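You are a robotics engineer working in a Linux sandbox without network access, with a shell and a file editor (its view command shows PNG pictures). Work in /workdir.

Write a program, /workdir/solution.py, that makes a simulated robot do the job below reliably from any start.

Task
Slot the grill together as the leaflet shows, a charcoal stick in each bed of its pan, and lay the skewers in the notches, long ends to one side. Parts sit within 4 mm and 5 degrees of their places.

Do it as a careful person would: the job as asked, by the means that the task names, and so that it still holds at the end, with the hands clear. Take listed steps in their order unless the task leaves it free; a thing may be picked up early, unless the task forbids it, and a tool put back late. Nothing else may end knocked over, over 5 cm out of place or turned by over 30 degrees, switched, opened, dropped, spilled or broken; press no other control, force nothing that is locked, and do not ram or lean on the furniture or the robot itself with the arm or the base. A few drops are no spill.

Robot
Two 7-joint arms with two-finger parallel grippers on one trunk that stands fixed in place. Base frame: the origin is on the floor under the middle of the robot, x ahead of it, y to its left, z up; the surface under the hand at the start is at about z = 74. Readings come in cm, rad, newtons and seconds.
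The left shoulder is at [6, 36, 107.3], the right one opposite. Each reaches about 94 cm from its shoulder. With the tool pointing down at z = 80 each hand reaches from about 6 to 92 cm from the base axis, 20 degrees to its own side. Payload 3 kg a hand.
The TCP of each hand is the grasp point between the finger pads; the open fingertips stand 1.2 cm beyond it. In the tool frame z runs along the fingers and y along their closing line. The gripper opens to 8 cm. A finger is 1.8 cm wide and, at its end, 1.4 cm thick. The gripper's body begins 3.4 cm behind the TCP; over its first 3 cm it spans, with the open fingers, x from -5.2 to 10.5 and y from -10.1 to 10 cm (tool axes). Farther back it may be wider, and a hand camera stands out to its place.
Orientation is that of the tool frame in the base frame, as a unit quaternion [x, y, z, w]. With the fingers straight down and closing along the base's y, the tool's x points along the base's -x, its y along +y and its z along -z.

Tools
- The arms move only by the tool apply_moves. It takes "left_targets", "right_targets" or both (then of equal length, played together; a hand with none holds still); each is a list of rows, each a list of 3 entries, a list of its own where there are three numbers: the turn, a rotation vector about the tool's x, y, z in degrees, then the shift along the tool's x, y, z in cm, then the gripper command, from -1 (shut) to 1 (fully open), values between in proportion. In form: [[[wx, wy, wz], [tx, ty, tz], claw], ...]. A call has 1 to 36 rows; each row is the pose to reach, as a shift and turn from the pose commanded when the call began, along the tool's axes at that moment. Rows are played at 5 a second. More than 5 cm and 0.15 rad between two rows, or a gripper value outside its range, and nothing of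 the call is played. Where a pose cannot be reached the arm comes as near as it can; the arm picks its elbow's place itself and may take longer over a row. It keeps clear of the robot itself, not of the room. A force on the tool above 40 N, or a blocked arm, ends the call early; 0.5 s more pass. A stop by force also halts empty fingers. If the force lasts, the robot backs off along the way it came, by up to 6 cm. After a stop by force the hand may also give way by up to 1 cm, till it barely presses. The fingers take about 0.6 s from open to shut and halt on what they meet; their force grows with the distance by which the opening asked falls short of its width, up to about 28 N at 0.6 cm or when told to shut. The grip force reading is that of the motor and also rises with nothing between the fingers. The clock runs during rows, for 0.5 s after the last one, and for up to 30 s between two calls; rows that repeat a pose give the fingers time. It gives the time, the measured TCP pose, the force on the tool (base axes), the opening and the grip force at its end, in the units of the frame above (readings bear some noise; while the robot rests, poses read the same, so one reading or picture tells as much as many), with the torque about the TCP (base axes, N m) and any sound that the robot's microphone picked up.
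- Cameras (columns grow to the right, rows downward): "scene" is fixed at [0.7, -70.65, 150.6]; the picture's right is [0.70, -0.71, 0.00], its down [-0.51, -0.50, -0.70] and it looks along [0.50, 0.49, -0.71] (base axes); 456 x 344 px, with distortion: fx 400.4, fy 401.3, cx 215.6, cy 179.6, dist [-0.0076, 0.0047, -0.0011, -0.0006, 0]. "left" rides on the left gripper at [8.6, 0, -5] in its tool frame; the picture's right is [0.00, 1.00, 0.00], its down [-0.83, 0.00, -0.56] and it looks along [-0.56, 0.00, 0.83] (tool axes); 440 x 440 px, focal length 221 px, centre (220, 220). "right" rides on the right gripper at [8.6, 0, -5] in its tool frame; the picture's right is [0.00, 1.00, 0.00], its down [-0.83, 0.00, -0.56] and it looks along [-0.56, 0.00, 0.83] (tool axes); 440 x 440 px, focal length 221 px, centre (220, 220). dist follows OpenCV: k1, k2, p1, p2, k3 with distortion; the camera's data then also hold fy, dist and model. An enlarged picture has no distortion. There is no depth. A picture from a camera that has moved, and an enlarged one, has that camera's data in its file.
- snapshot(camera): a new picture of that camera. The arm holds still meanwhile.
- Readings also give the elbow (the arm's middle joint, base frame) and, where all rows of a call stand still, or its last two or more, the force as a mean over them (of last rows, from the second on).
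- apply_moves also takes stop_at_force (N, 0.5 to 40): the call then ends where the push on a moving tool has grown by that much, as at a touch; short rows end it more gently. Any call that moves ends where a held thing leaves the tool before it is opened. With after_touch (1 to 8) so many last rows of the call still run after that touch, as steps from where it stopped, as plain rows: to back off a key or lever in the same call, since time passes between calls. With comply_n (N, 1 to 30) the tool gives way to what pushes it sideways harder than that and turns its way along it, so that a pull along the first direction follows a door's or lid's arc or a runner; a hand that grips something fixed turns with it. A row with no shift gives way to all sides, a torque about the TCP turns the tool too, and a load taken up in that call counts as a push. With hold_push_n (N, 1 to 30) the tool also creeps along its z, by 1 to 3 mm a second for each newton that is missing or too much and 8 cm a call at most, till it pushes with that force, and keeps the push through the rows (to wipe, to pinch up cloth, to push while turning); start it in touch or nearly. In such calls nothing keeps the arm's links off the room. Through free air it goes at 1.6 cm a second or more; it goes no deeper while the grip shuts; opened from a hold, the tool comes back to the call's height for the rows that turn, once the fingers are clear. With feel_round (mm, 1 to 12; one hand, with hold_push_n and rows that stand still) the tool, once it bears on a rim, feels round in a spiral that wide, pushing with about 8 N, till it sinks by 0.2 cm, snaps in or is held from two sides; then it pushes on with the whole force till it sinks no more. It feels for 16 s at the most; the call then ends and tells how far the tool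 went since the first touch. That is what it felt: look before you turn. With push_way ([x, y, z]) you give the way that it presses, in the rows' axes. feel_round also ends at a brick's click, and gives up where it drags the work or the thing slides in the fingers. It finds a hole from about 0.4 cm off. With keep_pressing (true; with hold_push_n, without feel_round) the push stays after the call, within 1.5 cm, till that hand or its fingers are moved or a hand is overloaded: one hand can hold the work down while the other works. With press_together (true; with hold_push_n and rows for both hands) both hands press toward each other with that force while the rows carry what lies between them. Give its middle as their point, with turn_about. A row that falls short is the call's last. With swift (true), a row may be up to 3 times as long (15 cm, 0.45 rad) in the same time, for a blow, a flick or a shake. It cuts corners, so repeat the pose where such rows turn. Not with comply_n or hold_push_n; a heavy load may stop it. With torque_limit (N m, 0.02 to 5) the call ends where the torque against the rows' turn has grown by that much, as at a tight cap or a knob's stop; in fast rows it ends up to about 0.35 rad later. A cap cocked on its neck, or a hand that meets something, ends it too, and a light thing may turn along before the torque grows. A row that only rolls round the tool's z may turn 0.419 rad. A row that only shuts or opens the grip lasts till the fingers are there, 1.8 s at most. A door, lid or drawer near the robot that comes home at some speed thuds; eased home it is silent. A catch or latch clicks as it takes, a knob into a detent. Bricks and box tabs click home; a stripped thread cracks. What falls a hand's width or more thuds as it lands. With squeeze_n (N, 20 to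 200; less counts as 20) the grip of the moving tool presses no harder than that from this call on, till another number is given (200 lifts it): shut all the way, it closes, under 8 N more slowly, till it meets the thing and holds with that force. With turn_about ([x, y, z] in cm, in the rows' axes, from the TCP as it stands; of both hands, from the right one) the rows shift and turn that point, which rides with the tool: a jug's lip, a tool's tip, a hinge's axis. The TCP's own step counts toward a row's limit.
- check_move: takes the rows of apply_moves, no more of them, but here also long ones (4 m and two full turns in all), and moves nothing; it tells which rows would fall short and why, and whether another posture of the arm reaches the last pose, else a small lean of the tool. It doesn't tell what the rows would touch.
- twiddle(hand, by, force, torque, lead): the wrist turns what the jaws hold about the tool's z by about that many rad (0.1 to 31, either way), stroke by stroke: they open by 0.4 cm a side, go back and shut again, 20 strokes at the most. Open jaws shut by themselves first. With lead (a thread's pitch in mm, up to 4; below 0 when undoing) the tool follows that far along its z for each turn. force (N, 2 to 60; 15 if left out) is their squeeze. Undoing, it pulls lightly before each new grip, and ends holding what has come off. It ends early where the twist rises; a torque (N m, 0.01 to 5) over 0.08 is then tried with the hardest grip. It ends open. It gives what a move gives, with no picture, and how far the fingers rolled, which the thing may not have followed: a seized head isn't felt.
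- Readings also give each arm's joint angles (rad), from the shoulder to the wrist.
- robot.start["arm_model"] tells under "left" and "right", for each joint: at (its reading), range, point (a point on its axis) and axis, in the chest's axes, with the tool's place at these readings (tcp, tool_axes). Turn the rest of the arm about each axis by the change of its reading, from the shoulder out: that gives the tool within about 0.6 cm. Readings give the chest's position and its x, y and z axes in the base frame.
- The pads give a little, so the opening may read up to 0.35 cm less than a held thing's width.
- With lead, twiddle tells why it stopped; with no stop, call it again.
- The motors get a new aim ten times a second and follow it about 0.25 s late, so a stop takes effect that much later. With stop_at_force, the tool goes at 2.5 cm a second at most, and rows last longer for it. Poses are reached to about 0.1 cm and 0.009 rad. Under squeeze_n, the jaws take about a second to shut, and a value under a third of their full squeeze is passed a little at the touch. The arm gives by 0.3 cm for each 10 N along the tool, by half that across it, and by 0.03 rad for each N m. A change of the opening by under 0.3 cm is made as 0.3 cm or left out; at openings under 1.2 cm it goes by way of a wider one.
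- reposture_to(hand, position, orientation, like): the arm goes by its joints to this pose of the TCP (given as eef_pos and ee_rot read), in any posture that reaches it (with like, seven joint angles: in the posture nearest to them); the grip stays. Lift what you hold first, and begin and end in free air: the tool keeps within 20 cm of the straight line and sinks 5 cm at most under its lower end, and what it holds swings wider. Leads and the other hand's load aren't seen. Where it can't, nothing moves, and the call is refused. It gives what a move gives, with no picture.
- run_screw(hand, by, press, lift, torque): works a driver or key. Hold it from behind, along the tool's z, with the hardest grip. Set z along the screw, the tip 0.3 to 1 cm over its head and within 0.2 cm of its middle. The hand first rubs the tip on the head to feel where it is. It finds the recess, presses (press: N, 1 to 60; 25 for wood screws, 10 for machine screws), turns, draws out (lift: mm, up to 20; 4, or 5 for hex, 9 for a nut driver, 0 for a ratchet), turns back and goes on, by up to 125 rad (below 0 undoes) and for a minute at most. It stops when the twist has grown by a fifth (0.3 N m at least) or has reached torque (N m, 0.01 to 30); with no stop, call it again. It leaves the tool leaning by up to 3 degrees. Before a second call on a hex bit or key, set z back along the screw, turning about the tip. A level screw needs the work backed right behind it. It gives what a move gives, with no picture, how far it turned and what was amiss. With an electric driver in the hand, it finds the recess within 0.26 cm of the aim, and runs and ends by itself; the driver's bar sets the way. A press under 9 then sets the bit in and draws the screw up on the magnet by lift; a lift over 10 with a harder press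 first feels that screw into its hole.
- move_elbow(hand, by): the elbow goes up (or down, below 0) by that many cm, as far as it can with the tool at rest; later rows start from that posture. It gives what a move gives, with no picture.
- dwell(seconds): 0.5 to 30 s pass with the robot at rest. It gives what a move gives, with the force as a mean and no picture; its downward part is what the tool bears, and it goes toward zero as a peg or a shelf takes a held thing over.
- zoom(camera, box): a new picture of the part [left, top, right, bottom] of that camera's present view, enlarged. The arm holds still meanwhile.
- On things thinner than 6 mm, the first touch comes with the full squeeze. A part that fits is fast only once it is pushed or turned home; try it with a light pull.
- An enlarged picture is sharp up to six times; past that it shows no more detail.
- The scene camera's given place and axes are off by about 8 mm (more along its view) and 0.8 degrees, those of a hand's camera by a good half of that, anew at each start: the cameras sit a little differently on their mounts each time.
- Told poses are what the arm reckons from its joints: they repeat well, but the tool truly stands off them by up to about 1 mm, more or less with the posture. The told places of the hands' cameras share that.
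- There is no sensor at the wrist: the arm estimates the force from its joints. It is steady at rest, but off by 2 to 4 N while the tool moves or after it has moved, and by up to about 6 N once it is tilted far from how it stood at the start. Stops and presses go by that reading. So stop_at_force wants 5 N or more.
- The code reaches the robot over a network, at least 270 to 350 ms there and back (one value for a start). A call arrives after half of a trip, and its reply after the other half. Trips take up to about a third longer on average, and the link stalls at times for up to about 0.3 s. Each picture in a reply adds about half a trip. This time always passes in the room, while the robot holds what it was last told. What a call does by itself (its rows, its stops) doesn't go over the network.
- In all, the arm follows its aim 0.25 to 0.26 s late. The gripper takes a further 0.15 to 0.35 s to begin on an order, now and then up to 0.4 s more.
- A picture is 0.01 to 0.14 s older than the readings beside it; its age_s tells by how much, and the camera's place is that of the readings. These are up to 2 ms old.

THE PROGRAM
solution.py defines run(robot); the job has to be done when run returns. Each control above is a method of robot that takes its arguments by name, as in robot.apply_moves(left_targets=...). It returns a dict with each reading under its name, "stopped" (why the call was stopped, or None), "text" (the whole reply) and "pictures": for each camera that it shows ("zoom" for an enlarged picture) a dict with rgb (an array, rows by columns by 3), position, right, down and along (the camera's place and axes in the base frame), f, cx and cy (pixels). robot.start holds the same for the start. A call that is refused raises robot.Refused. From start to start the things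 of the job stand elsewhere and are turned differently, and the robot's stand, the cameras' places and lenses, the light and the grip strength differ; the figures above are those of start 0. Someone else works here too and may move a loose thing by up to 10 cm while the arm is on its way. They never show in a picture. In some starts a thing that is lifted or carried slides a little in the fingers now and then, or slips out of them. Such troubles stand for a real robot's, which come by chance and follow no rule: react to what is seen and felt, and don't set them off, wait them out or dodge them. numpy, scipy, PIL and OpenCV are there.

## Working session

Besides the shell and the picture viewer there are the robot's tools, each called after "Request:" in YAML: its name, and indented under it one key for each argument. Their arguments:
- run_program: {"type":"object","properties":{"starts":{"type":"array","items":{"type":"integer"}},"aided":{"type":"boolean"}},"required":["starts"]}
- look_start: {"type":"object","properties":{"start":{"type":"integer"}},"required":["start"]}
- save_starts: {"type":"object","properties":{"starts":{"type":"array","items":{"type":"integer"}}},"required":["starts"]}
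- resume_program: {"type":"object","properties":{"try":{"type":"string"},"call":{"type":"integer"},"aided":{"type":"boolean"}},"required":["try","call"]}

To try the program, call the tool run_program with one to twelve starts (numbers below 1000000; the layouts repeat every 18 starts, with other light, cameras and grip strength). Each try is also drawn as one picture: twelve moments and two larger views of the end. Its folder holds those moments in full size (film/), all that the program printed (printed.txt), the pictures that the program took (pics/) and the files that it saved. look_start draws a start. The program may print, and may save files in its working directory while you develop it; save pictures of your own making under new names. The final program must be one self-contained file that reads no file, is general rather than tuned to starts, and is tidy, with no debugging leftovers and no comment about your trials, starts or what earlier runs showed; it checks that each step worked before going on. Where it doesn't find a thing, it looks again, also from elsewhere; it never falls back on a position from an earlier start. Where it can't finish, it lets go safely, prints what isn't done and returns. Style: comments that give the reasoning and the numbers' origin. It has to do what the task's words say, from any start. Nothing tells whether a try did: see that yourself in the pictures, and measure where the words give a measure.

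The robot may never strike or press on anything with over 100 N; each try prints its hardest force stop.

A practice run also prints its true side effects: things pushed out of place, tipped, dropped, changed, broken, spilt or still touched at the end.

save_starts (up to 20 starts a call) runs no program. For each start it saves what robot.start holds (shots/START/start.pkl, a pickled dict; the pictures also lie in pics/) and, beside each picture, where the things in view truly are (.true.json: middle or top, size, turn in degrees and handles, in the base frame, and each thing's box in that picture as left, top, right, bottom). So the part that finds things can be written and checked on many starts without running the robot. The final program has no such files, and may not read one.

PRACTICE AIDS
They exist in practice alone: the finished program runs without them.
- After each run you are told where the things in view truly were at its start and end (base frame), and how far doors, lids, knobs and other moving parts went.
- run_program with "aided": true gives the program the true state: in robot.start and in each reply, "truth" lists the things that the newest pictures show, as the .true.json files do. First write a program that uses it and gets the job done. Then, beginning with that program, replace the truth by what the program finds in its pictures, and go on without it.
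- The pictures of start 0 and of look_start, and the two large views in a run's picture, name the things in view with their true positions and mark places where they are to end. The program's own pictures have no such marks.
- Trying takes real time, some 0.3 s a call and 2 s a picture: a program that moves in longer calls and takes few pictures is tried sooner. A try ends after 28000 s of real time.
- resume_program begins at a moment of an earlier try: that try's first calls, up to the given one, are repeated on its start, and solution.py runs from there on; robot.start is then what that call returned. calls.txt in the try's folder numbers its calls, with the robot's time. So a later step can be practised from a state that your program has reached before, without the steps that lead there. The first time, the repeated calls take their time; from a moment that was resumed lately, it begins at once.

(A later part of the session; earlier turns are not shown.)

```bash
cd /workdir; cat src/e_arm.py; cat src/d_world.py
```

```text
# ---------------------------------------------------------------- the arms

# The left arm's links from its wrist's middle, with x toward the hand, level, and toward the
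# elbow. y runs inward along the wrist's hinge, to the side from which the forearm holds it.
WRIST_LINK = box((0, 9), 4.6, 4.6)
WRIST = box(5, (-4.8, 13), 5)
FOREARM = join([box((0, 24), (3, 13), 4.5, turn(y=-12)), box((22, 44), 6, (-11, 6), turn(y=-12))])


class Arm:
    """One arm with its gripper and its camera. pose is where its tool stands."""

    def __init__(self, robot, side):
        self.robot, self.side = robot, side
        self.outward = 1 if side == "left" else -1
        self.shoulder = np.array([6, 36 * self.outward, 107.3])
        self.mount, self.wood = CAMERA_MOUNT, None
        # For each picture, how far the camera was told to be from where the readings put it.
        self.told_offsets = []
        # What it holds, by which grip, and the tool's pose and the thing's parent as it was taken.
        self.held = self.grip = self.origin = None
        self.pose = self.read(robot.start)
        self.gap = 8

    def read(self, reply):
        """Notes the readings in a reply, and returns the tool's pose in it."""
        self.opening = reply[f"{self.side}_opening"]
        self.angles = reply[f"{self.side}_joint angles"]
        self.reading = shift(*reply[f"{self.side}_eef_pos"])
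        self.reading[:3, :3] = Rotation.from_quat(reply[f"{self.side}_ee_rot"]).as_matrix()
        return self.reading

    def joints(self, poses):
        """Wrist and elbow for these tool poses, the elbow being up.

        By the arm's model, the wrist lies 20.7 behind the TCP and 8.8 beside the tool's axis, and
        the upper arm and the forearm are 32.66 and 39.28 long.
        """
        axis, back = poses[..., :3, 2], self.shoulder - poses[..., :3, 3]
        beside = unit(back - axis * dot(back, axis)[..., None])
        wrist = poses[..., :3, 3] - 20.7 * axis + 8.8 * beside
        span = norm(wrist - self.shoulder, axis=-1, keepdims=True)
        ahead = (wrist - self.shoulder) / span
        along = np.minimum((span ** 2 + 32.66 ** 2 - 39.28 ** 2) / (2 * span), 32.66)
        rise = np.sqrt(np.maximum(32.66 ** 2 - along ** 2, 0))
        return wrist, self.shoulder + along * ahead + rise * unit(UP - ahead * ahead[..., 2:])

    def polar(self, poses):
        """Poses as azimuth, radius and height from the shoulder, the tool's tilt about the radius
        and across it, and its twist. Straight lines in these keep the wrist in its range."""
        offset = poses[..., :3, 3] - self.shoulder
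        local = spin(-heading(offset)) @ poses @ DOWN
        axis = local[..., :3, 2]
        tilt = unit(np.cross(UP, axis)) * np.degrees(np.arccos(np.clip(axis[..., 2:], -1, 1)))
        twist = heading((steps_to_poses(np.concatenate([0 * tilt, -tilt], -1)) @ local)[..., :3, 0])
        # The last joint turns by 164 degrees either way from a twist of 45 degrees inward.
        middle = -45 * self.outward
        twist = (twist - middle + 180) % 360 - 180 + middle
        return np.stack([heading(offset), norm(offset[..., :2], axis=-1), offset[..., 2],
                         tilt[..., 0], tilt[..., 1], twist], -1)

    def from_polar(self, polar):
        return (shift(*self.shoulder) @ spin(polar[..., 0])
                @ steps_to_poses(polar[..., [1, 1, 2, 3, 4, 4]] * [1, 0, 1, 1, 1, 0])
                @ spin(polar[..., 5]) @ DOWN)

    def between(self, start, end, shares):
        first, last = self.polar(np.array([start, end]))
        return self.from_polar(first + np.multiply.outer(shares, last - first))

    def strain(self, poses):
        """0 for poses in easy reach, rising toward the arm's limits, and infinite past them."""
        wrist, elbow = self.joints(poses)
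        span, polar = norm(wrist - self.shoulder, axis=-1), self.polar(poses)
        bend = np.degrees(np.arccos(np.clip(dot(unit(wrist - elbow), poses[..., :3, 2]), -1, 1)))
        twist = abs(polar[..., 5] + 45 * self.outward) + abs(polar[..., 3])
        # The joints' ranges let the wrist come 21.3 to 71.9 from the shoulder.
        # Far across the chest, the arm would get in the way of the other one.
        room = np.stack([(71.6 - span) / 1.5, (span - 22.5) / 3, (bend - 10) / 15,
                         (156 - twist) / 15, (72 + polar[..., 0] * self.outward) / 15])
        return np.where(room < 0, np.inf, np.maximum(1 - room, 0) ** 2).sum(0)

    def solid(self, poses, gap, loaded=True):
        """The arm at all of these poses, with what it holds."""
        poses = np.reshape(poses, (-1, 4, 4))
        wrist, elbow = self.joints(poses)
        load = self.held.local @ self.held.shape.solid if self.held and loaded else join([])
        hinge = np.cross(poses[:, :3, 2], wrist - elbow)
        mirror = np.diag([1, self.outward, 1, 1])
        to_hand = (poses @ shift(z=-20.7))[:, :3, 3] - wrist
        return join([swept(poses, join([hand_solid(gap), box(4.5, 4.5, (-26, -10)), load])),
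                     swept(frames(wrist, to_hand, np.cross(poses[:, :3, 2], to_hand)), WRIST_LINK),
                     swept(frames(wrist, np.cross(hinge, UP), hinge), mirror @ WRIST),
                     swept(frames(wrist, elbow - wrist, hinge), mirror @ FOREARM)])

    def play(self, poses, **options):
        rows = [[step[3:].tolist(), step[:3].tolist(), self.gap / 4 - 1]
                for step in (step_between(self.pose, pose) for pose in poses)]
        try:
            reply = self.robot.apply_moves(**{f"{self.side}_targets": rows}, **options)
        except self.robot.Refused as refusal:
            raise Trouble(f"the {self.side} arm refused a move ({refusal})") from refusal
        measured = self.read(reply)
        # The readings scatter by more than the arm misses its aim, so a near aim is kept.
        self.pose = poses[-1] if close(poses[-1], measured, 0.15, 0.5) else measured
        return reply["stopped"]

    def move(self, goal, gently=False):
        """Goes to the goal, easing in and out. A gentle move ends at a touch; returns whether the
        tool got there, which any other move has to."""
        stride, swing = (0.6, 2) if gently else (4.5, 8)
        probe = self.between(self.pose, goal, np.linspace(0, 1, 21))
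        steps = np.array([step_between(*pair) for pair in zip(probe, probe[1:])])
        effort = 20 * max(norm(steps[:, :3], axis=1).max() / stride,
                          norm(steps[:, 3:], axis=1).max() / swing)
        calls = int(effort / 21) + 1
        # The eased profile peaks at 1.5 times its mean speed.
        shares = np.linspace(0, 1, int(1.5 * effort / calls) + 4)[1:]
        shares = shares ** 2 * (3 - 2 * shares)
        start = self.pose
        for call in range(calls):
            # The force reading is off by up to 4 N in motion; twice that is a real touch.
            stopped = self.play(self.between(start, goal, (call + shares) / calls),
                                **({"stop_at_force": 8} if gently else {}))
            if stopped:
                break
        if self.lost_hold():
            raise Trouble(f"the {self.held.shape.name} slipped out of the fingers")
        if gently:
            return close(self.pose, goal, 0.35, 2)
        if stopped or not close(self.pose, goal, 1, 4):
            raise Trouble(f"the {self.side} arm fell short ({stopped or 'out of reach'})")
        return True

    def wipe(self, way, depth):
        """Comes down to a touch and slides that way, so much deeper."""
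        self.move(shift(z=-2) @ self.pose, gently=True)
        shares = np.r_[0, 0, np.linspace(0, 1, int(1.4 * norm(way)) + 3)]
        self.play([shift(*way * share - depth * UP) @ self.pose for share in shares])

    def lost_hold(self):
        return self.held and self.opening < self.grip.width / 2

    def set_gap(self, gap, **options):
        self.gap = gap
        self.play([self.pose] * 2, **options)

    def reposture(self):
        """Takes the posture that is nearest to the one of the start, with the tool where it is."""
        try:
            self.pose = self.read(self.robot.reposture_to(
                hand=self.side, position=self.pose[:3, 3].tolist(),
                orientation=Rotation.from_matrix(self.pose[:3, :3]).as_quat().tolist(),
                like=list(self.robot.start[f"{self.side}_joint angles"])))
        except self.robot.Refused as refusal:
            print(f"The {self.side} arm keeps its posture ({refusal}).")

    def picture(self, window=None):
        if window is None:
            return self.robot.snapshot(camera=self.side)["pictures"][self.side]
        return self.robot.zoom(camera=self.side, box=list(map(float, window)))["pictures"]["zoom"]

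    def look(self, in_the_way=join([]), at=None):
        """A view through the hand's camera, enlarged round the points at, if any."""
        window = None
        if at is not None:
            local = carry(inv(self.pose @ self.mount), at)
            pixels = 220 + 221 * local[:, :2] / local[:, 2:]
            half = min(220, np.ptp(pixels, axis=0).max() / 2 + 15)
            middle = np.clip((pixels.min(0) + pixels.max(0)) / 2, half, 440 - half)
            window = np.r_[middle - half, middle + half]
        picture = self.picture(window)
        camera = shift(*picture["position"])
        camera[:3, :3] = Rotation.from_matrix(
            np.transpose([picture["right"], picture["down"], picture["along"]])).as_matrix()
        # The camera's told place is steadier than the readings, so the tool's pose is taken from
        # it. It may lie some mm off the described mount; the median over all pictures tells that.
        self.told_offsets.append(step_between(self.reading @ CAMERA_MOUNT, camera)[:3])
        self.pose = camera @ inv(CAMERA_MOUNT @ shift(*np.median(self.told_offsets, 0)))
        fingers_and_palm = self.pose @ hand_solid(self.opening)[:7]
        cover = join([fingers_and_palm, in_the_way])
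        return View(picture, self.pose @ self.mount, cover, self.wood)

    def calibrate(self):
        """Finds the camera's true mount from pictures of the open and the shut fingers."""
        pictures = []
        for gap, windows in ((0, [(130, 260, 310, 440)]),
                             (8, [(0, 260, 180, 440), (260, 260, 440, 440)])):
            self.set_gap(gap)
            pictures += [(self.picture(window), self.opening) for window in windows]
        mount, support = true_mount(pictures)
        if support > 0.7:
            self.mount = mount

    def camera_at(self, x, y, z, yaw, pitch):
        """The tool pose that puts the camera there; y and yaw count toward this arm's side."""
        return (shift(x, y * self.outward, z) @ turn(z=yaw * self.outward) @ DOWN @ turn(y=pitch)
                @ shift(*-CAMERA_MOUNT[:3, 3]))


# ---------------------------------------------------------------- what stands where

class Thing:
    """A shape at a pose. It rides with its parent (the base, the holder or a hand), if any, and
    it is askew if it has fallen so that it does not lie level."""

    def __init__(self, shape, pose, parent=None, askew=False):
        self.shape, self.parent, self.askew = shape, parent, askew
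        self.pose = pose
        # The grips that have failed on it, and a factor on how far it may be off its place.
        self.failed, self.slack = [], 1

    @property
    def pose(self):
        return self.parent.pose @ self.local if self.parent else self.local

    @pose.setter
    def pose(self, pose):
        self.local = inv(self.parent.pose) @ pose if self.parent else pose

    @property
    def solid(self):
        return self.pose @ self.shape.solid

    @property
    def spread(self):
        """The doubt about its pose after a survey."""
        return 0.3 * self.shape.unit_step if self.askew else lying_spread(self.shape)

    def attach(self, parent):
        pose = self.pose
        self.parent, self.askew = parent, False
        self.pose = pose


def assembled(shape, parts):
    """One shape of a thing and of the (shape, pose) parts that ride with it. Only plates have so
    little play in their seats that their edges tell where the whole stands."""
    members = [(shape, np.eye(4))] + parts
    return Shape(shape.name, join([pose @ member.solid for member, pose in members]),
                 np.vstack([carry_edges(pose, member.edges) for member, pose in members
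                            if member is shape or member in PLATES]),
                 [(colour, weight, carry(pose, points)) for member, pose in members
                  for colour, weight, points in member.standing],
                 join([pose @ member.core for member, pose in members]))


def righted(shape, pose):
    """A pose that fills the same place, rolled as far upright as the shape's symmetry allows."""
    roll = np.degrees(np.arctan2(pose[2, 1], pose[2, 2]))
    return pose @ turn(x=-{SKEWER.name: roll, STICK.name: 60 * round(roll / 60)}.get(shape.name, 0))


def lowest(shape, poses):
    return carry(poses, shape.corners)[..., 2].min(-1)


def at_rest(shape):
    """The pose in which a shape lies on a level floor at the origin; a plate lies on its face."""
    pose = turn(x=90 * (shape in PLATES))
    return shift(z=-lowest(shape, pose)) @ pose


def lying_spread(shape):
    """The doubt about a thing that was seen lying there; a skewer may lean on the board's edge."""
    swing = 40 / np.ptp(shape.corners[:, 0])
    if shape is SKEWER:
        return np.array([0.4, 0.3, 0.05, 0.01, 1, 2])
    if shape in PLATES:
        return np.array([0.4, 0.02, 0.4, 0.05, swing, 0.05])
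    return np.array([0.4, 0.4, 0.02 if shape is STICK else 0.05, 0.05, 0.05, swing])


# What the job has. Large things come first, since what is found is left out of later searches.
INVENTORY = [(BASE, 1), (LEAFLET, 1), (HOLDER, 1), (PAN, 1), (TRAY, 1), (SIDE_PLATE, 2),
             (END_PLATE, 2), (SKEWER, 7), (STICK, 4)]
SMALL = SKEWER, STICK
PLATES = END_PLATE, SIDE_PLATE
# How far a part that was let go may have settled from where it was held.
SETTLED = [0.3, 0.3, 0.2, 1.5, 1.5, 1.5]
# The merit of a find is the share of its edges plus that of its colours that the pictures show.
Find = namedtuple("Find", "merit pose")
NOTHING = Find(1.15, None)
TABLE_SOLID = box((0, 130), 100, (TABLE - 5, TABLE))


class World:
    """The things found so far, and the finding and measuring of them in pictures."""

    def __init__(self):
        self.things, self.lost = [], []
        self.footholds = np.zeros((0, 2), np.float32)
        self.rng = np.random.default_rng(0)

    def all(self, shape):
        return [thing for thing in self.things if thing.shape is shape]

    @property
    def base(self):
        return next(iter(self.all(BASE)), None)

    def riders(self, thing):
        return [other for other in self.things if other.parent is thing]

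    def group(self, thing):
        return [thing, *self.riders(thing)]

    def solid(self, *without):
        """Everything but these things, their riders, and what is in a hand."""
        return join([thing.solid for thing in self.things
                     if thing not in without and thing.parent not in without
                     and not isinstance(thing.parent, Arm)])

    def whole(self, thing):
        return assembled(thing.shape, [(rider.shape, rider.local) for rider in self.riders(thing)])

    def vacant_slots(self):
        """(parent, shape, pose) of the empty slots for plates in the holder and the grill."""
        slots = [(holder, *place) for holder in self.all(HOLDER) for place in HOLDER_PLACES]
        slots += [(base, shape, place) for base in self.all(BASE)
                  for shape, places in leaflet_steps(1) if shape in PLATES for place in places]
        return [(parent, shape, parent.pose @ slot) for parent, shape, slot in slots
                if all(abs((inv(slot) @ plate.local)[1, 3]) > 2
                       for plate in self.riders(parent) if plate.shape is shape)]

    def inside_table(self, place):
        """How far a place lies inside the ring of places where things stood, all on the table."""
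        outline = cv2.convexHull(self.footholds)
        return cv2.pointPolygonTest(outline, (float(place[0]), float(place[1])), True)

    def fit(self, shape, pose, spread, views, others):
        """The pose that fits the pictures' edges, and the share of the edges that they show."""
        def sights(guess):
            solid = join([others, guess @ shape.core])
            return [(view, view.visible_edges(guess, shape.edges, solid, 900 // len(views)))
                    for view in views]

        pose, support = fit_edges(pose, np.array(spread, float), sights)
        return righted(shape, pose), support

    def floor(self, places):
        """The height of what lies under these places: the table, or the skewer board on it."""
        on_board = [(abs(carry(inv(board.solid[0]), places)[:, :2]) < 1).all(1)
                    for board in self.all(TRAY)]
        return TABLE + sum(on_board, np.zeros(len(places)))

    def lying(self, shape, pose):
        """The pose made level and set down."""
        floor = self.floor(pose[None, :3, 3])[0] if shape in SMALL else TABLE
        return shift(*pose[:2, 3], floor) @ spin(heading(pose[:3, 0])) @ at_rest(shape)

    def guess(self, thing):
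        return thing.pose if thing.parent or thing.askew else self.lying(thing.shape, thing.pose)

    def sight(self, thing, views, spread):
        """The pose in which the views show a thing with its riders, or None if they do not."""
        guess = self.guess(thing)
        loads = [other.solid for other in self.things
                 if isinstance(other.parent, Arm) and other is not thing]
        shape, others = self.whole(thing), join([self.solid(thing), *loads])
        pose, support = self.fit(shape, guess, spread, views, others)
        # After a middling fit it may be farther off than thought. But that has to fit much better,
        # and a tilt that sinks it into the table is a trick of the single view.
        if support <= 0.78:
            wide = np.where(np.array(spread) > 0.1, 3, 1) * spread
            rival, share = self.fit(shape, guess, wide, views, others)
            if share > max(support + 0.12, 0.75) and lowest(thing.shape, rival) > TABLE - 0.3:
                return rival
        return pose if support > 0.5 else None

    def expect(self, thing, views, spread):
        pose = self.sight(thing, views, spread)
        if pose is None:
            raise Trouble(f"the {thing.shape.name} is not where it should be")
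        return pose

    def measure(self, thing, views, spread):
        thing.pose = self.expect(thing, views, spread)

    def masks(self, views, *without):
        return [view.uncovered(self.solid(*without, *self.all(TRAY))) for view in views]

    def confirm(self, shape, guess, spread, views, masks, *without):
        """The find near a guess that both edges and colours bear out. Since strong edges nearby
        can draw a fit away, a second one keeps close to the guess."""
        best = NOTHING
        for scale in (1, 0.2):
            pose, support = self.fit(shape, guess, scale * spread, views, self.solid(*without))
            like = likeness(shape, pose, views, masks)
            if min(like, support) > 0.45 and like + support > best.merit:
                best = Find(like + support, pose)
        return best

    def search(self, shape, rests, spread, possible, views, masks, *without):
        """The find of a shape that lies as one of the rests, at a pose that is possible."""
        refuted = []

        def allowed(poses):
            # Nearer than 22 cm stands the robot itself.
            places = poses[:, :3, 3]
            return np.all([possible(poses), places[:, 0] > 22, norm(places[:, :2], axis=1) < 130,
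                           *(norm(places - place, axis=1) > 3 for place in refuted)], 0)

        for _ in range(3):
            guess = likeliest_pose(shape, rests, spread, views, masks, allowed, self.rng)
            if guess is None:
                break
            find = self.confirm(shape, guess, spread, views, masks, *without)
            if find is not NOTHING:
                return find
            refuted.append(guess[:3, 3])
        return NOTHING

    def search_level(self, shape, views, *without):
        """Looks for a thing that lies level on the table or, if it is small, on the board."""
        def on_floor(poses):
            floor = self.floor(poses[:, :3, 3]) if shape in SMALL else TABLE
            return abs(poses[:, 2, 3] - at_rest(shape)[2, 3] - floor) < 0.5

        rests = stack(shift(z=TABLE + board) @ at_rest(shape) for board in (0, shape in SMALL))
        return self.search(shape, rests, lying_spread(shape), on_floor, views,
                           self.masks(views, *without), *without)

    def search_askew(self, lost, views, on_grill):
        """Looks for a thing that lies anyhow near where it was lost: on the table or on something
        low, or else on the grill. There only the parts of its own colour can be masked out."""
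        shape, colour = lost.shape, lost.shape.patches[0][0]
        if on_grill:
            heights, middle, radius = range(2, 15), self.base.pose[:3, 3], 19
            alike = join(thing.solid for thing in self.things if thing.shape is LEAFLET
                         or any(patch[0] == colour for patch in thing.shape.patches))
            masks = [view.uncovered(alike) for view in views]
        else:
            heights, middle, radius, masks = range(3), lost.pose[:3, 3], 25, self.masks(views)

        def near(poses):
            height = lowest(shape, poses) - TABLE
            return ((norm((poses[:, :3, 3] - middle)[:, :2], axis=1) < radius)
                    & (height > heights[0] - 0.7) & (height < heights[-1] + 1.3))

        tilts = steps_to_poses(self.rng.normal(size=(200, 6)) * [0, 0, 0, 25, 15, 0])
        rests = stack(shift(z=TABLE + height - lowest(shape, tilt)) @ tilt
                      for tilt in tilts @ at_rest(shape) for height in heights)
        return self.search(shape, rests, 0.6 * shape.unit_step, near, views, masks)

    def lose(self, thing):
        """Notes that it is no longer known where a thing is."""
        thing.attach(None)
        self.things.remove(thing)
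        self.lost.append(thing)

    def enter(self, shape, pose, parent=None, askew=False):
        """Notes a find. If it is a thing that was lost, its failed grips still count."""
        thing = Thing(shape, pose, parent, askew)
        for lost in [lost for lost in self.lost if lost.shape is shape][:1]:
            self.lost.remove(lost)
            thing.failed = lost.failed
        self.things.append(thing)
        return thing

    def check_table(self, views):
        """Checks what stands on the table. What a grip has failed on is looked for afresh."""
        for thing in [thing for thing in self.things if thing.failed]:
            if thing.parent in (None, *self.all(HOLDER)):
                self.lose(thing)
        for thing in [thing for thing in self.things if thing.parent is None]:
            if self.riders(thing):
                pose = self.sight(thing, views, thing.spread)
                if pose is None:
                    pose = self.search_level(self.whole(thing), views, thing).pose
                if pose is not None:
                    thing.pose = pose
            elif thing.shape is not HOLDER:
                pose = self.confirm(thing.shape, self.guess(thing), thing.spread, views,
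                                    self.masks(views, thing), thing).pose
                if pose is None:
                    self.lose(thing)
                else:
                    thing.pose = pose

    def check_grill(self, views):
        """Checks the loose parts that lie uppermost on the grill. A close look has told their
        places better than a survey does, so they count as moved only if they are far off."""
        parts = self.riders(self.base) if self.base else []
        covered = any(part.shape is SKEWER for part in parts)
        for part in parts:
            if part.shape is SKEWER or part.shape is STICK and not covered:
                # Most likely it still lies in its seat, which fixes its height and its roll.
                others = self.solid(part)
                pose, support = self.fit(part.shape, part.pose, part.spread, views, others)
                if support < 0.55:
                    pose = self.sight(part, views, SETTLED)
                if pose is None:
                    self.lose(part)
                elif not close(pose, part.pose, 0.6, 6):
                    part.pose = pose

    def check_slots(self, views):
        """Looks for lost plates in the vacant slots of the holder and the grill, anywhere along
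        them. A plate that is there shows over two thirds of its edges; by chance, half may fit."""
        for parent, shape, slot in self.vacant_slots():
            if len(self.all(shape)) < 2:
                fits = [self.fit(shape, slot @ shift(x), [0.6, 0.3, 0.05, 1, 0.1, 1],
                                 views, self.solid()) for x in (0, *both(1.5, 3))]
                pose, support = max(fits, key=lambda fit: fit[1])
                play = 0.4 if parent is self.base else 1.5
                if support > 0.58 and abs(step_between(slot, pose)[1]) < play:
                    self.enter(shape, pose, parent)

    def find(self, shape, views):
        """Looks for one more thing of this shape; returns whether there is one."""
        parts = HOLDER_PLACES if shape is HOLDER else []
        best = level = self.search_level(assembled(shape, parts) if parts else shape, views)
        parent = None
        for lost in [lost for lost in self.lost if lost.shape is shape]:
            # With its greater freedom, a leaning pose has to fit clearly better than a level one.
            rival = self.search_askew(lost, views, on_grill=False)
            if rival.merit > best.merit + 0.15:
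                best = rival
            if best is NOTHING and self.base:
                best, parent = self.search_askew(lost, views, on_grill=True), self.base
                break
        if best is NOTHING:
            return False
        thing = self.enter(shape, best.pose, parent, askew=best is not level)
        self.things += [Thing(part, best.pose @ place, thing) for part, place in parts]
        # What is large stands on the table with all of its foot; a skewer may overhang.
        foot = carry(best.pose, shape.corners * (shape is not SKEWER))[:, :2]
        self.footholds = np.vstack([self.footholds, foot], dtype=np.float32)
        return True

    def take_stock(self, views):
        """Checks what is known and looks for what is not; returns whether all things are found."""
        self.check_table(views)
        self.check_grill(views)
        self.check_slots(views)
        for shape, count in INVENTORY:
            while len(self.all(shape)) < count and self.find(shape, views):
                pass
        return not self.lost and all(len(self.all(shape)) == count for shape, count in INVENTORY)
```

```bash
cd /workdir; cat dev/dry.py; cat dev/mnt.py | head -40; ls runs/045_start123 runs/045_start120; cat runs/045_start123/printed.txt | head -40; cat runs/045_start120/printed.txt | head -40; sed -n 1,60p runs/045_start123/calls.txt | cut -c1-160
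```

```text
import sys
exec(open('/workdir/dev/core.py').read())
SH={s.name:s for s in (BASE,END_PLATE,SIDE_PLATE,PAN,STICK,SKEWER,HOLDER,TRAY,LEAFLET)}
class Fake:
    class Refused(Exception): pass
    def __init__(s,k):
        s.start=pickle.load(open(f'/workdir/shots/{k}/start.pkl','rb')); s.st=dict(s.start); s.P={}; s.n=0; s.rows=0; s.job=None
        for h in ('left','right'):
            T=shift(*s.st[h+'_eef_pos']); T[:3,:3]=Rotation.from_quat(s.st[h+'_ee_rot']).as_matrix(); s.P[h]=T
    def apply_moves(s,stop_at_force=None,squeeze_n=None,**kw):
        (key,rows),=kw.items(); h=key[:-8]; assert len(rows)<=36,len(rows); s.n+=1; s.rows+=len(rows)
        prev=s.P[h]; arm=s.job.arms[h=='right']
        for w,t,c in rows:
            T=s.P[h]@steps_to_poses(list(t)+list(w)); assert close(prev,T,5,8.59),step_between(prev,T); prev=T; assert -1<=c<=1
            sp=norm(arm.joints(T)[0]-arm.shoulder)
            if not 21.3<sp<71.9: print('   SPAN',h,sp,T[:3,3])
        s.P[h]=T; s.st[h+'_eef_pos']=list(T[:3,3]); s.st[h+'_ee_rot']=list(Rotation.from_matrix(T[:3,:3]).as_quat())
        s.st[h+'_opening']=max(4*(c+1),s.width if c==-1 else 0); return dict(s.st)
def load_world(k,W):
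    L=pickle.load(open(f'/workdir/dev/w{k}.pkl','rb')); holder=None
    if k==11:
        L=[e for e in L if not(e[0]=='charcoal stick')]+[(s.name,p) for s,p in true_things(k) if s is STICK]
    for n,p in L:
        t=Thing(SH[n],p); W.things.append(t)
        if n==HOLDER.name: holder=t
        if SH[n] in PLATES: t.attach(holder)
        W.footholds=np.vstack([W.footholds,carry(p,t.shape.corners*(t.shape is not SKEWER))[:,:2]],dtype=np.float32)
def dry(k,verbose,mod=None):
    R=Fake(k); J=Job(R); R.job=J; R.width=0; load_world(k,J.world)
    if mod: mod(J)
    J.survey=lambda *a,**k:[J.park(a) for a in J.arms]; J.look=lambda *a,**k:None; J.watch=lambda *a:None; J.world.measure=lambda *a:None
    J.find_grill=J.find_load=lambda *a:None
    np_=J.next_plan; out=[]
    def nxt():
        t=time.time(); r=np_()
        if r:
            R.width=r.grip.width; seat=on_grill(r.target@r.grip.hold)
            out.append('%s%s%s%.0f'%(r.arm.side[0].upper(),{'base':'B','end plate':'e','side plate':'s','pan':'p','charcoal stick':'c','skewer':'k'}[r.thing.shape.name],'' if seat else '>',r.cost))
            if verbose or not seat: print('  ',out[-1],r.thing.pose[:2,3],'%.0f'%heading(r.thing.pose[:3,0]),'->',r.target[:2,3],'%.0f'%heading(r.target[:3,0]),'at',r.grip.pick[:3,3],'axis',r.grip.pick[:3,2],'%.1fs'%(time.time()-t))
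        return r
    J.next_plan=nxt; t=time.time(); J.work(); J.finish()
    print(k,' '.join(out),'calls',R.n,'rows',R.rows,'%.0fs'%(time.time()-t),flush=True)
if __name__=='__main__':
    for k in map(int,sys.argv[2:]): dry(k,sys.argv[1]=='v')
import sys, glob, json, pickle, time
import numpy as np
from PIL import Image
src=''.join(open(f).read() for f in sorted(glob.glob('/workdir/src/[a-z]_*.py')))
exec(src)
np.set_printoptions(precision=2, suppress=True, linewidth=200)
def finger_pics(run):
    out=[]
    for j in sorted(glob.glob(f'/workdir/runs/{run}/pics/0[0-3]*_zoom.json')):
        d=json.load(open(j))
        if abs(d['f']-541.1)<3 or abs(d['cy']+97.8)<3:
            d['rgb']=np.array(Image.open(j[:-4]+'png').convert('RGB')); out.append(d)
    return out[:6]
def seen_of(pictures):
    seen = []
    for picture, opening in pictures:
        lines = [(np.array(line) + [0, opening / 2, 0]) * [1, side, 1] for line in FINGER_EDGES for side in (1, -1)]
        edges = np.vstack([edge(*line, spacing=norm(line[1] - line[0]) / 8) for line in lines] + [edge(*PALM_EDGE, spacing=0.25)])
        seen.append((View(picture, np.eye(4)), carry_edges(inv(CAMERA_MOUNT), edges)))
    def sights(pose):
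        return [(view, edges[view.frames(view.project(carry(pose, edges[:, :3])), 5)]) for view, edges in seen]
    return sights
if __name__=='__main__':
    start,calls=pickle.load(open(f'/workdir/runs/{sys.argv[1]}/rec.pkl','rb'))
    print([ (i+1,c[0],c[2].get('left_opening'),c[2].get('right_opening')) for i,c in enumerate(calls[:24]) if c[0]=='apply_moves'])
    P=finger_pics(sys.argv[1]); print(len(P))
    for k in (0,3):
        s=seen_of(list(zip(P[k:k+3],(0.0,8.0,8.0))))
        for depth in (-2,-1.6,-1.2,-0.8,0,0.8,1.2,1.6,2):
            t=time.time(); e,sup=fit_edges(shift(z=depth),np.array([0.35,0.35,0.45,0.3,0.3,0.3]),s)
            print(k,depth,step_between(np.eye(4),inv(e)),round(sup,2),round(time.time()-t,2))
runs/045_start120:
calls.txt
film
film.png
pics
printed.txt
solution.py

runs/045_start123:
calls.txt
film
film.png
pics
printed.txt
solution.py
Trouble: the fingers missed the charcoal stick.
Trouble: there is no way to get a charcoal stick to its place.
Trouble: there is no way to get a charcoal stick to its place.
Trouble: there is no way to get a charcoal stick to its place.
Trouble: there is no way to get a charcoal stick to its place.
Trouble: there is no way to get a charcoal stick to its place.
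Not done: 1 x charcoal stick, 2 x side plate, 7 x skewer.
Trouble: there is no way to get a skewer to its place.
Trouble: there is no way to get a skewer to its place.
Trouble: there is no way to get a skewer to its place.
Trouble: there is no way to get a skewer to its place.
Trouble: there is no way to get a skewer to its place.
Not done: 1 x skewer.
1 5.7 s apply_moves
2 7.6 s apply_moves
3 9.6 s apply_moves
4 10.0 s zoom
5 12.0 s apply_moves
6 12.3 s zoom
7 12.8 s zoom
8 14.0 s snapshot
9 16.9 s apply_moves
10 17.2 s snapshot
11 20.6 s apply_moves
12 21.0 s snapshot
13 28.2 s apply_moves
14 28.6 s snapshot
15 32.8 s apply_moves
16 34.9 s apply_moves
17 35.2 s zoom
18 37.2 s apply_moves
19 37.5 s zoom
20 38.1 s zoom
21 39.2 s snapshot
22 42.0 s apply_moves
23 42.4 s snapshot
24 45.8 s apply_moves
25 46.2 s snapshot
26 53.4 s apply_moves
27 53.7 s snapshot
28 81.4 s apply_moves
29 83.3 s apply_moves
30 83.8 s snapshot
31 85.4 s apply_moves
32 89.3 s apply_moves
33 89.6 s snapshot
34 91.4 s apply_moves
35 94.2 s apply_moves
36 96.8 s apply_moves
37 98.7 s apply_moves
38 100.5 s apply_moves
39 102.0 s apply_moves
40 103.8 s apply_moves
41 108.7 s apply_moves
42 113.7 s apply_moves
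43 114.1 s snapshot
44 116.9 s apply_moves
45 117.2 s snapshot
46 120.7 s apply_moves
47 121.0 s snapshot
48 128.3 s apply_moves
49 128.6 s snapshot
50 132.8 s apply_moves
51 133.2 s snapshot
52 136.0 s apply_moves
53 136.3 s snapshot
54 139.8 s apply_moves
55 140.1 s snapshot
56 147.3 s apply_moves
57 147.7 s snapshot
58 164.3 s apply_moves
59 164.7 s zoom
60 169.5 s apply_moves
```

```bash
cd /workdir; ls runs/045_start123/pics | grep png | head -40 | tr '\n' ' '; python - <<'E'
from PIL import Image
import glob
fs=sorted(glob.glob('/workdir/runs/045_start123/pics/*.png'))
sel=[f for f in fs if f.split('/')[-1][:3] in ('038','042','047','051','052','053','054','055','056','057')]
print(sel)
E
```

```text
000_left.png 000_right.png 000_scene.png 005_zoom.png 008_zoom.png 009_zoom.png 010_left.png 012_left.png 015_left.png 018_left.png 022_zoom.png 024_zoom.png 025_zoom.png 026_right.png 029_right.png 031_right.png 034_right.png 038_left.png 042_left.png 055_left.png 058_left.png 060_left.png 063_left.png 065_right.png 068_right.png 070_right.png 073_right.png 076_zoom.png 079_left.png 091_left.png 092_zoom.png 095_zoom.png 098_zoom.png 104_zoom.png 107_left.png 116_left.png 117_zoom.png 120_zoom.png 123_zoom.png 129_left.png ['/workdir/runs/045_start123/pics/038_left.png', '/workdir/runs/045_start123/pics/042_left.png', '/workdir/runs/045_start123/pics/055_left.png']
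```

```bash
cd /workdir; cat dev/core.py | head -60; cat src/a_geom.py | sed -n 1,185p
```

```text
import os; os.environ["OPENBLAS_NUM_THREADS"]="1"
import glob,pickle,json,sys,os,time
for _f in sorted(glob.glob('/workdir/src/[a-z]_*.py')): exec(compile(open(_f).read(),_f,'exec'))
from PIL import Image

np.set_printoptions(precision=2,suppress=True,linewidth=170)
def loadsv(k):
    return {e[0]:e for e in pickle.load(open(glob.glob(f'/workdir/runs/00[89]_start{k}/pics.pkl')[0],'rb'))}
def told(P):
    T=np.eye(4); u,_,vt=np.linalg.svd(np.array([P['right'],P['down'],P['along']]).T); T[:3,:3]=u@vt; T[:3,3]=P['position']; return T
def svviews(k,tags=('A','B','C','D'),hs='lr'):
    M=pickle.load(open('/workdir/dev/mounts.pkl','rb')); L=loadsv(k); V={}
    for h in hs:
        for t in tags:
            P=L[t+h][2]; tool=told(P)@inv(CAMERA_MOUNT)
            V[t+h]=View(P,tool@M[k,h],tool@hand_solid(0 if t=='B' else 8)[:7] if 'hand_solid' in globals() else join([]))
    return V
def ortho(v,T,xr,yr,res,step=1,gamma=.7):
    xs=np.arange(xr[0],xr[1],res); ys=np.arange(yr[1],yr[0],-res)
    X=np.stack([*np.meshgrid(xs,ys),np.zeros((len(ys),len(xs)))],-1)
    uv=v.project(carry(T,X.reshape(-1,3))).reshape(len(ys),len(xs),2).astype(np.float32)
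    im=cv2.remap(v.rgb,uv,None,cv2.INTER_CUBIC)
    im=(255*(np.clip(im,0,255)/255.)**gamma).astype(np.uint8); ov=im.copy()
    if step:
        gx=np.arange(np.ceil(xr[0]/step)*step,xr[1],step); gy=np.arange(np.ceil(yr[0]/step)*step,yr[1],step)
        for x in gx: u=int(round((x-xr[0])/res)); cv2.line(ov,(u,0),(u,im.shape[0]),(0,255,255),1)
        for y in gy: w=int(round((yr[1]-y)/res)); cv2.line(ov,(0,w),(im.shape[1],w),(0,255,255),1)
        im=cv2.addWeighted(im,.75,ov,.25,0)
        for x in gx: cv2.putText(im,'%g'%round(x,2),(int(round((x-xr[0])/res))+2,12),0,.35,(255,0,255),1)
        for y in gy: cv2.putText(im,'%g'%round(y,2),(2,int(round((yr[1]-y)/res))-2),0,.35,(255,0,255),1)
    return im
def truth(k):
    out=[]
    for l in open('/workdir/dev/tab.txt').read().split('== start ')[k+1].split('\n')[1:]:
        import re
        m=re.match(r'\s+([a-z ]+) (\[.*?\]) (\[.*?\]) (\S+) (\S+)',l)
        if m: out.append((m[1],np.array(eval(m[2])),float(m[4])))
    return out
def save(ims,cols,f='/workdir/pics/a.png'):
    h=max(i.shape[0] for i in ims); w=max(i.shape[1] for i in ims); W=np.zeros((h*((len(ims)+cols-1)//cols),w*cols,3),np.uint8)
    for k,i in enumerate(ims): W[h*(k//cols):h*(k//cols)+i.shape[0],w*(k%cols):w*(k%cols)+i.shape[1]]=i
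    Image.fromarray(W).save(f)
def true_things(k):
    out=[]
    for n,c,y in truth(k):
        if n=='grill base': out.append((BASE,shift(c[0],c[1],74)@turn(z=y)))
        if n=='grill end plate': out.append((END_PLATE,shift(c[0],c[1],74.8)@turn(z=y+90)))
        if n=='notched side plate': out.append((SIDE_PLATE,shift(c[0],c[1],74.8)@turn(z=y)))
        if n=='charcoal pan': out.append((PAN,shift(c[0],c[1],74)@turn(z=y)))
        if n=='charcoal stick': out.append((STICK,shift(*c)@turn(z=y+90)))
        if n=='pork skewer': out.append((SKEWER,shift(*c)@turn(z=y-90)@shift(-3.15)))
    return out
def overlay(v,items,solid=None,k=2,gamma=.7):
    im=cv2.resize((255*(np.clip(v.rgb,0,255)/255.)**gamma).astype(np.uint8),None,fx=k,fy=k,interpolation=cv2.INTER_CUBIC)
    if solid is None: solid=join([p@s.solid for s,p in items])
    for s,p in items:
        if s.edges is None: continue
        for u in v.project(carry(p,v.visible_edges(p,s.edges,solid)[:,:3])): cv2.circle(im,tuple(int(round(((a+.5)*k-.5)*8)) for a in u),6,(0,255,0),-1,cv2.LINE_AA,3)
    return im
if 'Arm' not in globals():
"""Builds the skewer grill of the leaflet: end plates, pan, charcoal, side plates, skewers.

Lengths are in cm and poses are 4x4 matrices in the base frame. The parts' sizes were measured
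in calibrated close-ups of the hand cameras; the robot's figures come from its description.
"""
import itertools
from collections import namedtuple
from copy import copy

import cv2
import numpy as np
from numpy.linalg import inv, norm
from scipy.ndimage import gaussian_filter1d, grey_dilation
from scipy.spatial.transform import Rotation

TABLE = 74.0
UP = np.array([0.0, 0.0, 1.0])
# The tool with its fingers straight down; its camera then looks ahead along x.
DOWN = np.diag([-1.0, 1, -1, 1])


class Trouble(Exception):
    """A step did not work out."""


# ---------------------------------------------------------------- geometry

def shift(x=0.0, y=0.0, z=0.0):
    pose = np.eye(4)
    pose[:3, 3] = x, y, z
    return pose


def turn(x=0.0, y=0.0, z=0.0):
    """The pose of a rotation vector given in degrees."""
    pose = np.eye(4)
    pose[:3, :3] = Rotation.from_rotvec([x, y, z], degrees=True).as_matrix()
    return pose


def steps_to_poses(steps):
    """Poses of steps (x, y, z, then a rotation vector in degrees), one or many."""
    steps = np.asarray(steps, float)
    poses = np.zeros(steps.shape[:-1] + (4, 4))
    turns = Rotation.from_rotvec(steps[..., 3:].reshape(-1, 3), degrees=True)
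    poses[..., :3, :3] = turns.as_matrix().reshape(steps.shape[:-1] + (3, 3))
    poses[..., :3, 3] = steps[..., :3]
    poses[..., 3, 3] = 1
    return poses


def spin(degrees):
    """Turns about z, one or many."""
    return steps_to_poses(np.multiply.outer(degrees, np.eye(6)[5]))


def step_between(start, end):
    """The step, in the axes of start, that leads to end."""
    change = inv(start) @ end
    return np.r_[change[:3, 3], Rotation.from_matrix(change[:3, :3]).as_rotvec(degrees=True)]


def close(first, second, distance, angle):
    step = step_between(first, second)
    return norm(step[:3]) <= distance and norm(step[3:]) <= angle


def carry(pose, points):
    """Points of a frame (or of many frames), as the outer frame has them."""
    return points @ np.swapaxes(pose[..., :3, :3], -1, -2) + pose[..., None, :3, 3]


def unit(vectors):
    return vectors / np.maximum(norm(vectors, axis=-1, keepdims=True), 1e-9)


def dot(first, second):
    return (first * second).sum(-1)


def heading(vectors):
    return np.degrees(np.arctan2(vectors[..., 1], vectors[..., 0]))


def lattice(xs, ys, zs):
    return np.array(list(itertools.product(*map(np.atleast_1d, (xs, ys, zs)))), float)


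CUBE = lattice((-1, 1), (-1, 1), (-1, 1))


def box(x, y, z, pose=np.eye(4)):
    """A one-box solid. Each span is (low, high), or a half size about zero.

    A solid is an array of boxes, each the matrix that maps the cube of +-1 onto it, so that
    pose @ solid moves it.
    """
    spans = np.array([span if np.ndim(span) else (-span, span) for span in (x, y, z)], float)
    return (pose @ shift(*spans.mean(1)) @ np.diag([*np.ptp(spans, axis=1) / 2, 1]))[None]


def frames(origins, along, across):
    """Poses with their x along and their y across, which are square to each other."""
    x, y = unit(along), unit(across)
    poses = np.tile(np.eye(4), (len(origins), 1, 1))
    poses[:, :3] = np.stack([x, y, np.cross(x, y), origins], -1)
    return poses


def join(solids):
    return np.concatenate([np.zeros((0, 4, 4)), *solids])


def stack(poses):
    return np.reshape(list(poses), (-1, 4, 4))


def swept(poses, solid):
    """The solid at all of these poses."""
    return join(poses[:, None] @ solid)


def clearance(first, second):
    """The gap between two solids by separating axes: never more than the true one."""
    apart = first[:, None, :3, 3] - second[None, :, :3, 3]
    radius = [norm(solid[:, :3, :3], axis=(1, 2)) for solid in (first, second)]
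    i, j = np.nonzero(norm(apart, axis=2) < radius[0][:, None] + radius[1] + 5)
    if not len(i):
        return 5.0
    a, b = first[i, :3, :3].swapaxes(1, 2), second[j, :3, :3].swapaxes(1, 2)
    sides = np.concatenate([a, b], 1)
    axes = unit(np.concatenate([sides, np.cross(a[:, :, None], b[:, None]).reshape(-1, 9, 3)], 1))
    gaps = abs(axes @ apart[i, j, :, None])[..., 0] - abs(axes @ sides.swapaxes(1, 2)).sum(2)
    return min(5.0, np.where(norm(axes, axis=2) > 0.5, gaps, -np.inf).max(1).min())


def hidden(points, eye, solid):
    """Which points have a box of the solid between them and the eye."""
    if not len(points):
        return np.zeros(0, bool)
    # Only boxes near the cone from the eye round the points can hide any.
    middle, offsets = points.mean(0), solid[:, :3, 3] - eye
    ahead = np.clip(offsets @ (middle - eye) / np.sum((middle - eye) ** 2), 0, 1)[:, None]
    beside = norm(offsets - ahead * (middle - eye), axis=1) - norm(solid[:, :3, :3], axis=(1, 2))
    solid = solid[beside < ahead[:, 0] * norm(points - middle, axis=1).max() + 2]
    into = inv(solid)
    start = carry(into, points)
    way = carry(into, eye[None]) - start
    way[abs(way) < 1e-9] = 1e-9
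    # The boxes are shrunk by 0.6 mm, so that they do not hide their own edges.
    size = np.maximum(1 - 0.06 / norm(solid[:, :3, :3], axis=1), 0.2)[:, None]
    low, high = (-size - start) / way, (size - start) / way
    enter, leave = np.minimum(low, high).max(2), np.maximum(low, high).min(2)
    return (np.maximum(enter, 0) < np.minimum(leave, 1)).any(0)


def edge(start, end, faces=(UP, UP), crease=True, spacing=0.3):
    """Samples of an edge: point, direction, the normals of its two faces, and whether it shows
    when both of these face the camera (on black things only the outline does)."""
    start, end = np.array(start, float), np.array(end, float)
    count = max(1, round(norm(end - start) / spacing))
    points = start + ((np.arange(count) + 0.5) / count)[:, None] * (end - start)
    rest = np.r_[unit(end - start), faces[0], faces[1], crease]
    return np.hstack([points, np.tile(rest, (count, 1))])


def carry_edges(pose, edges):
    moved = edges.copy()
    moved[:, :12] = (edges[:, :12].reshape(-1, 4, 3) @ pose[:3, :3].T).reshape(-1, 12)
    moved[:, :3] += pose[:3, 3]
    return moved


def prism(outline, low, high, pose, crease=False, spacing=0.3):
    """The edges of an anticlockwise outline in the xy plane of pose, drawn out along its z."""
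    corners = np.c_[outline, np.zeros(len(outline))]
    following = np.roll(corners, -1, 0)
    normals = unit(np.cross(following - corners, UP))
    edges = []
    for k, (a, b) in enumerate(zip(corners, following)):
        edges += [edge(a + z * UP, b + z * UP, (normals[k], side * UP), crease, spacing)
                  for z, side in ((low, -1), (high, 1))]
        if np.cross(normals[k - 1], normals[k])[2] > 0:
            edges.append(edge(a + low * UP, a + high * UP, normals[[k - 1, k]], crease, spacing))
    return carry_edges(pose, np.vstack(edges))
```

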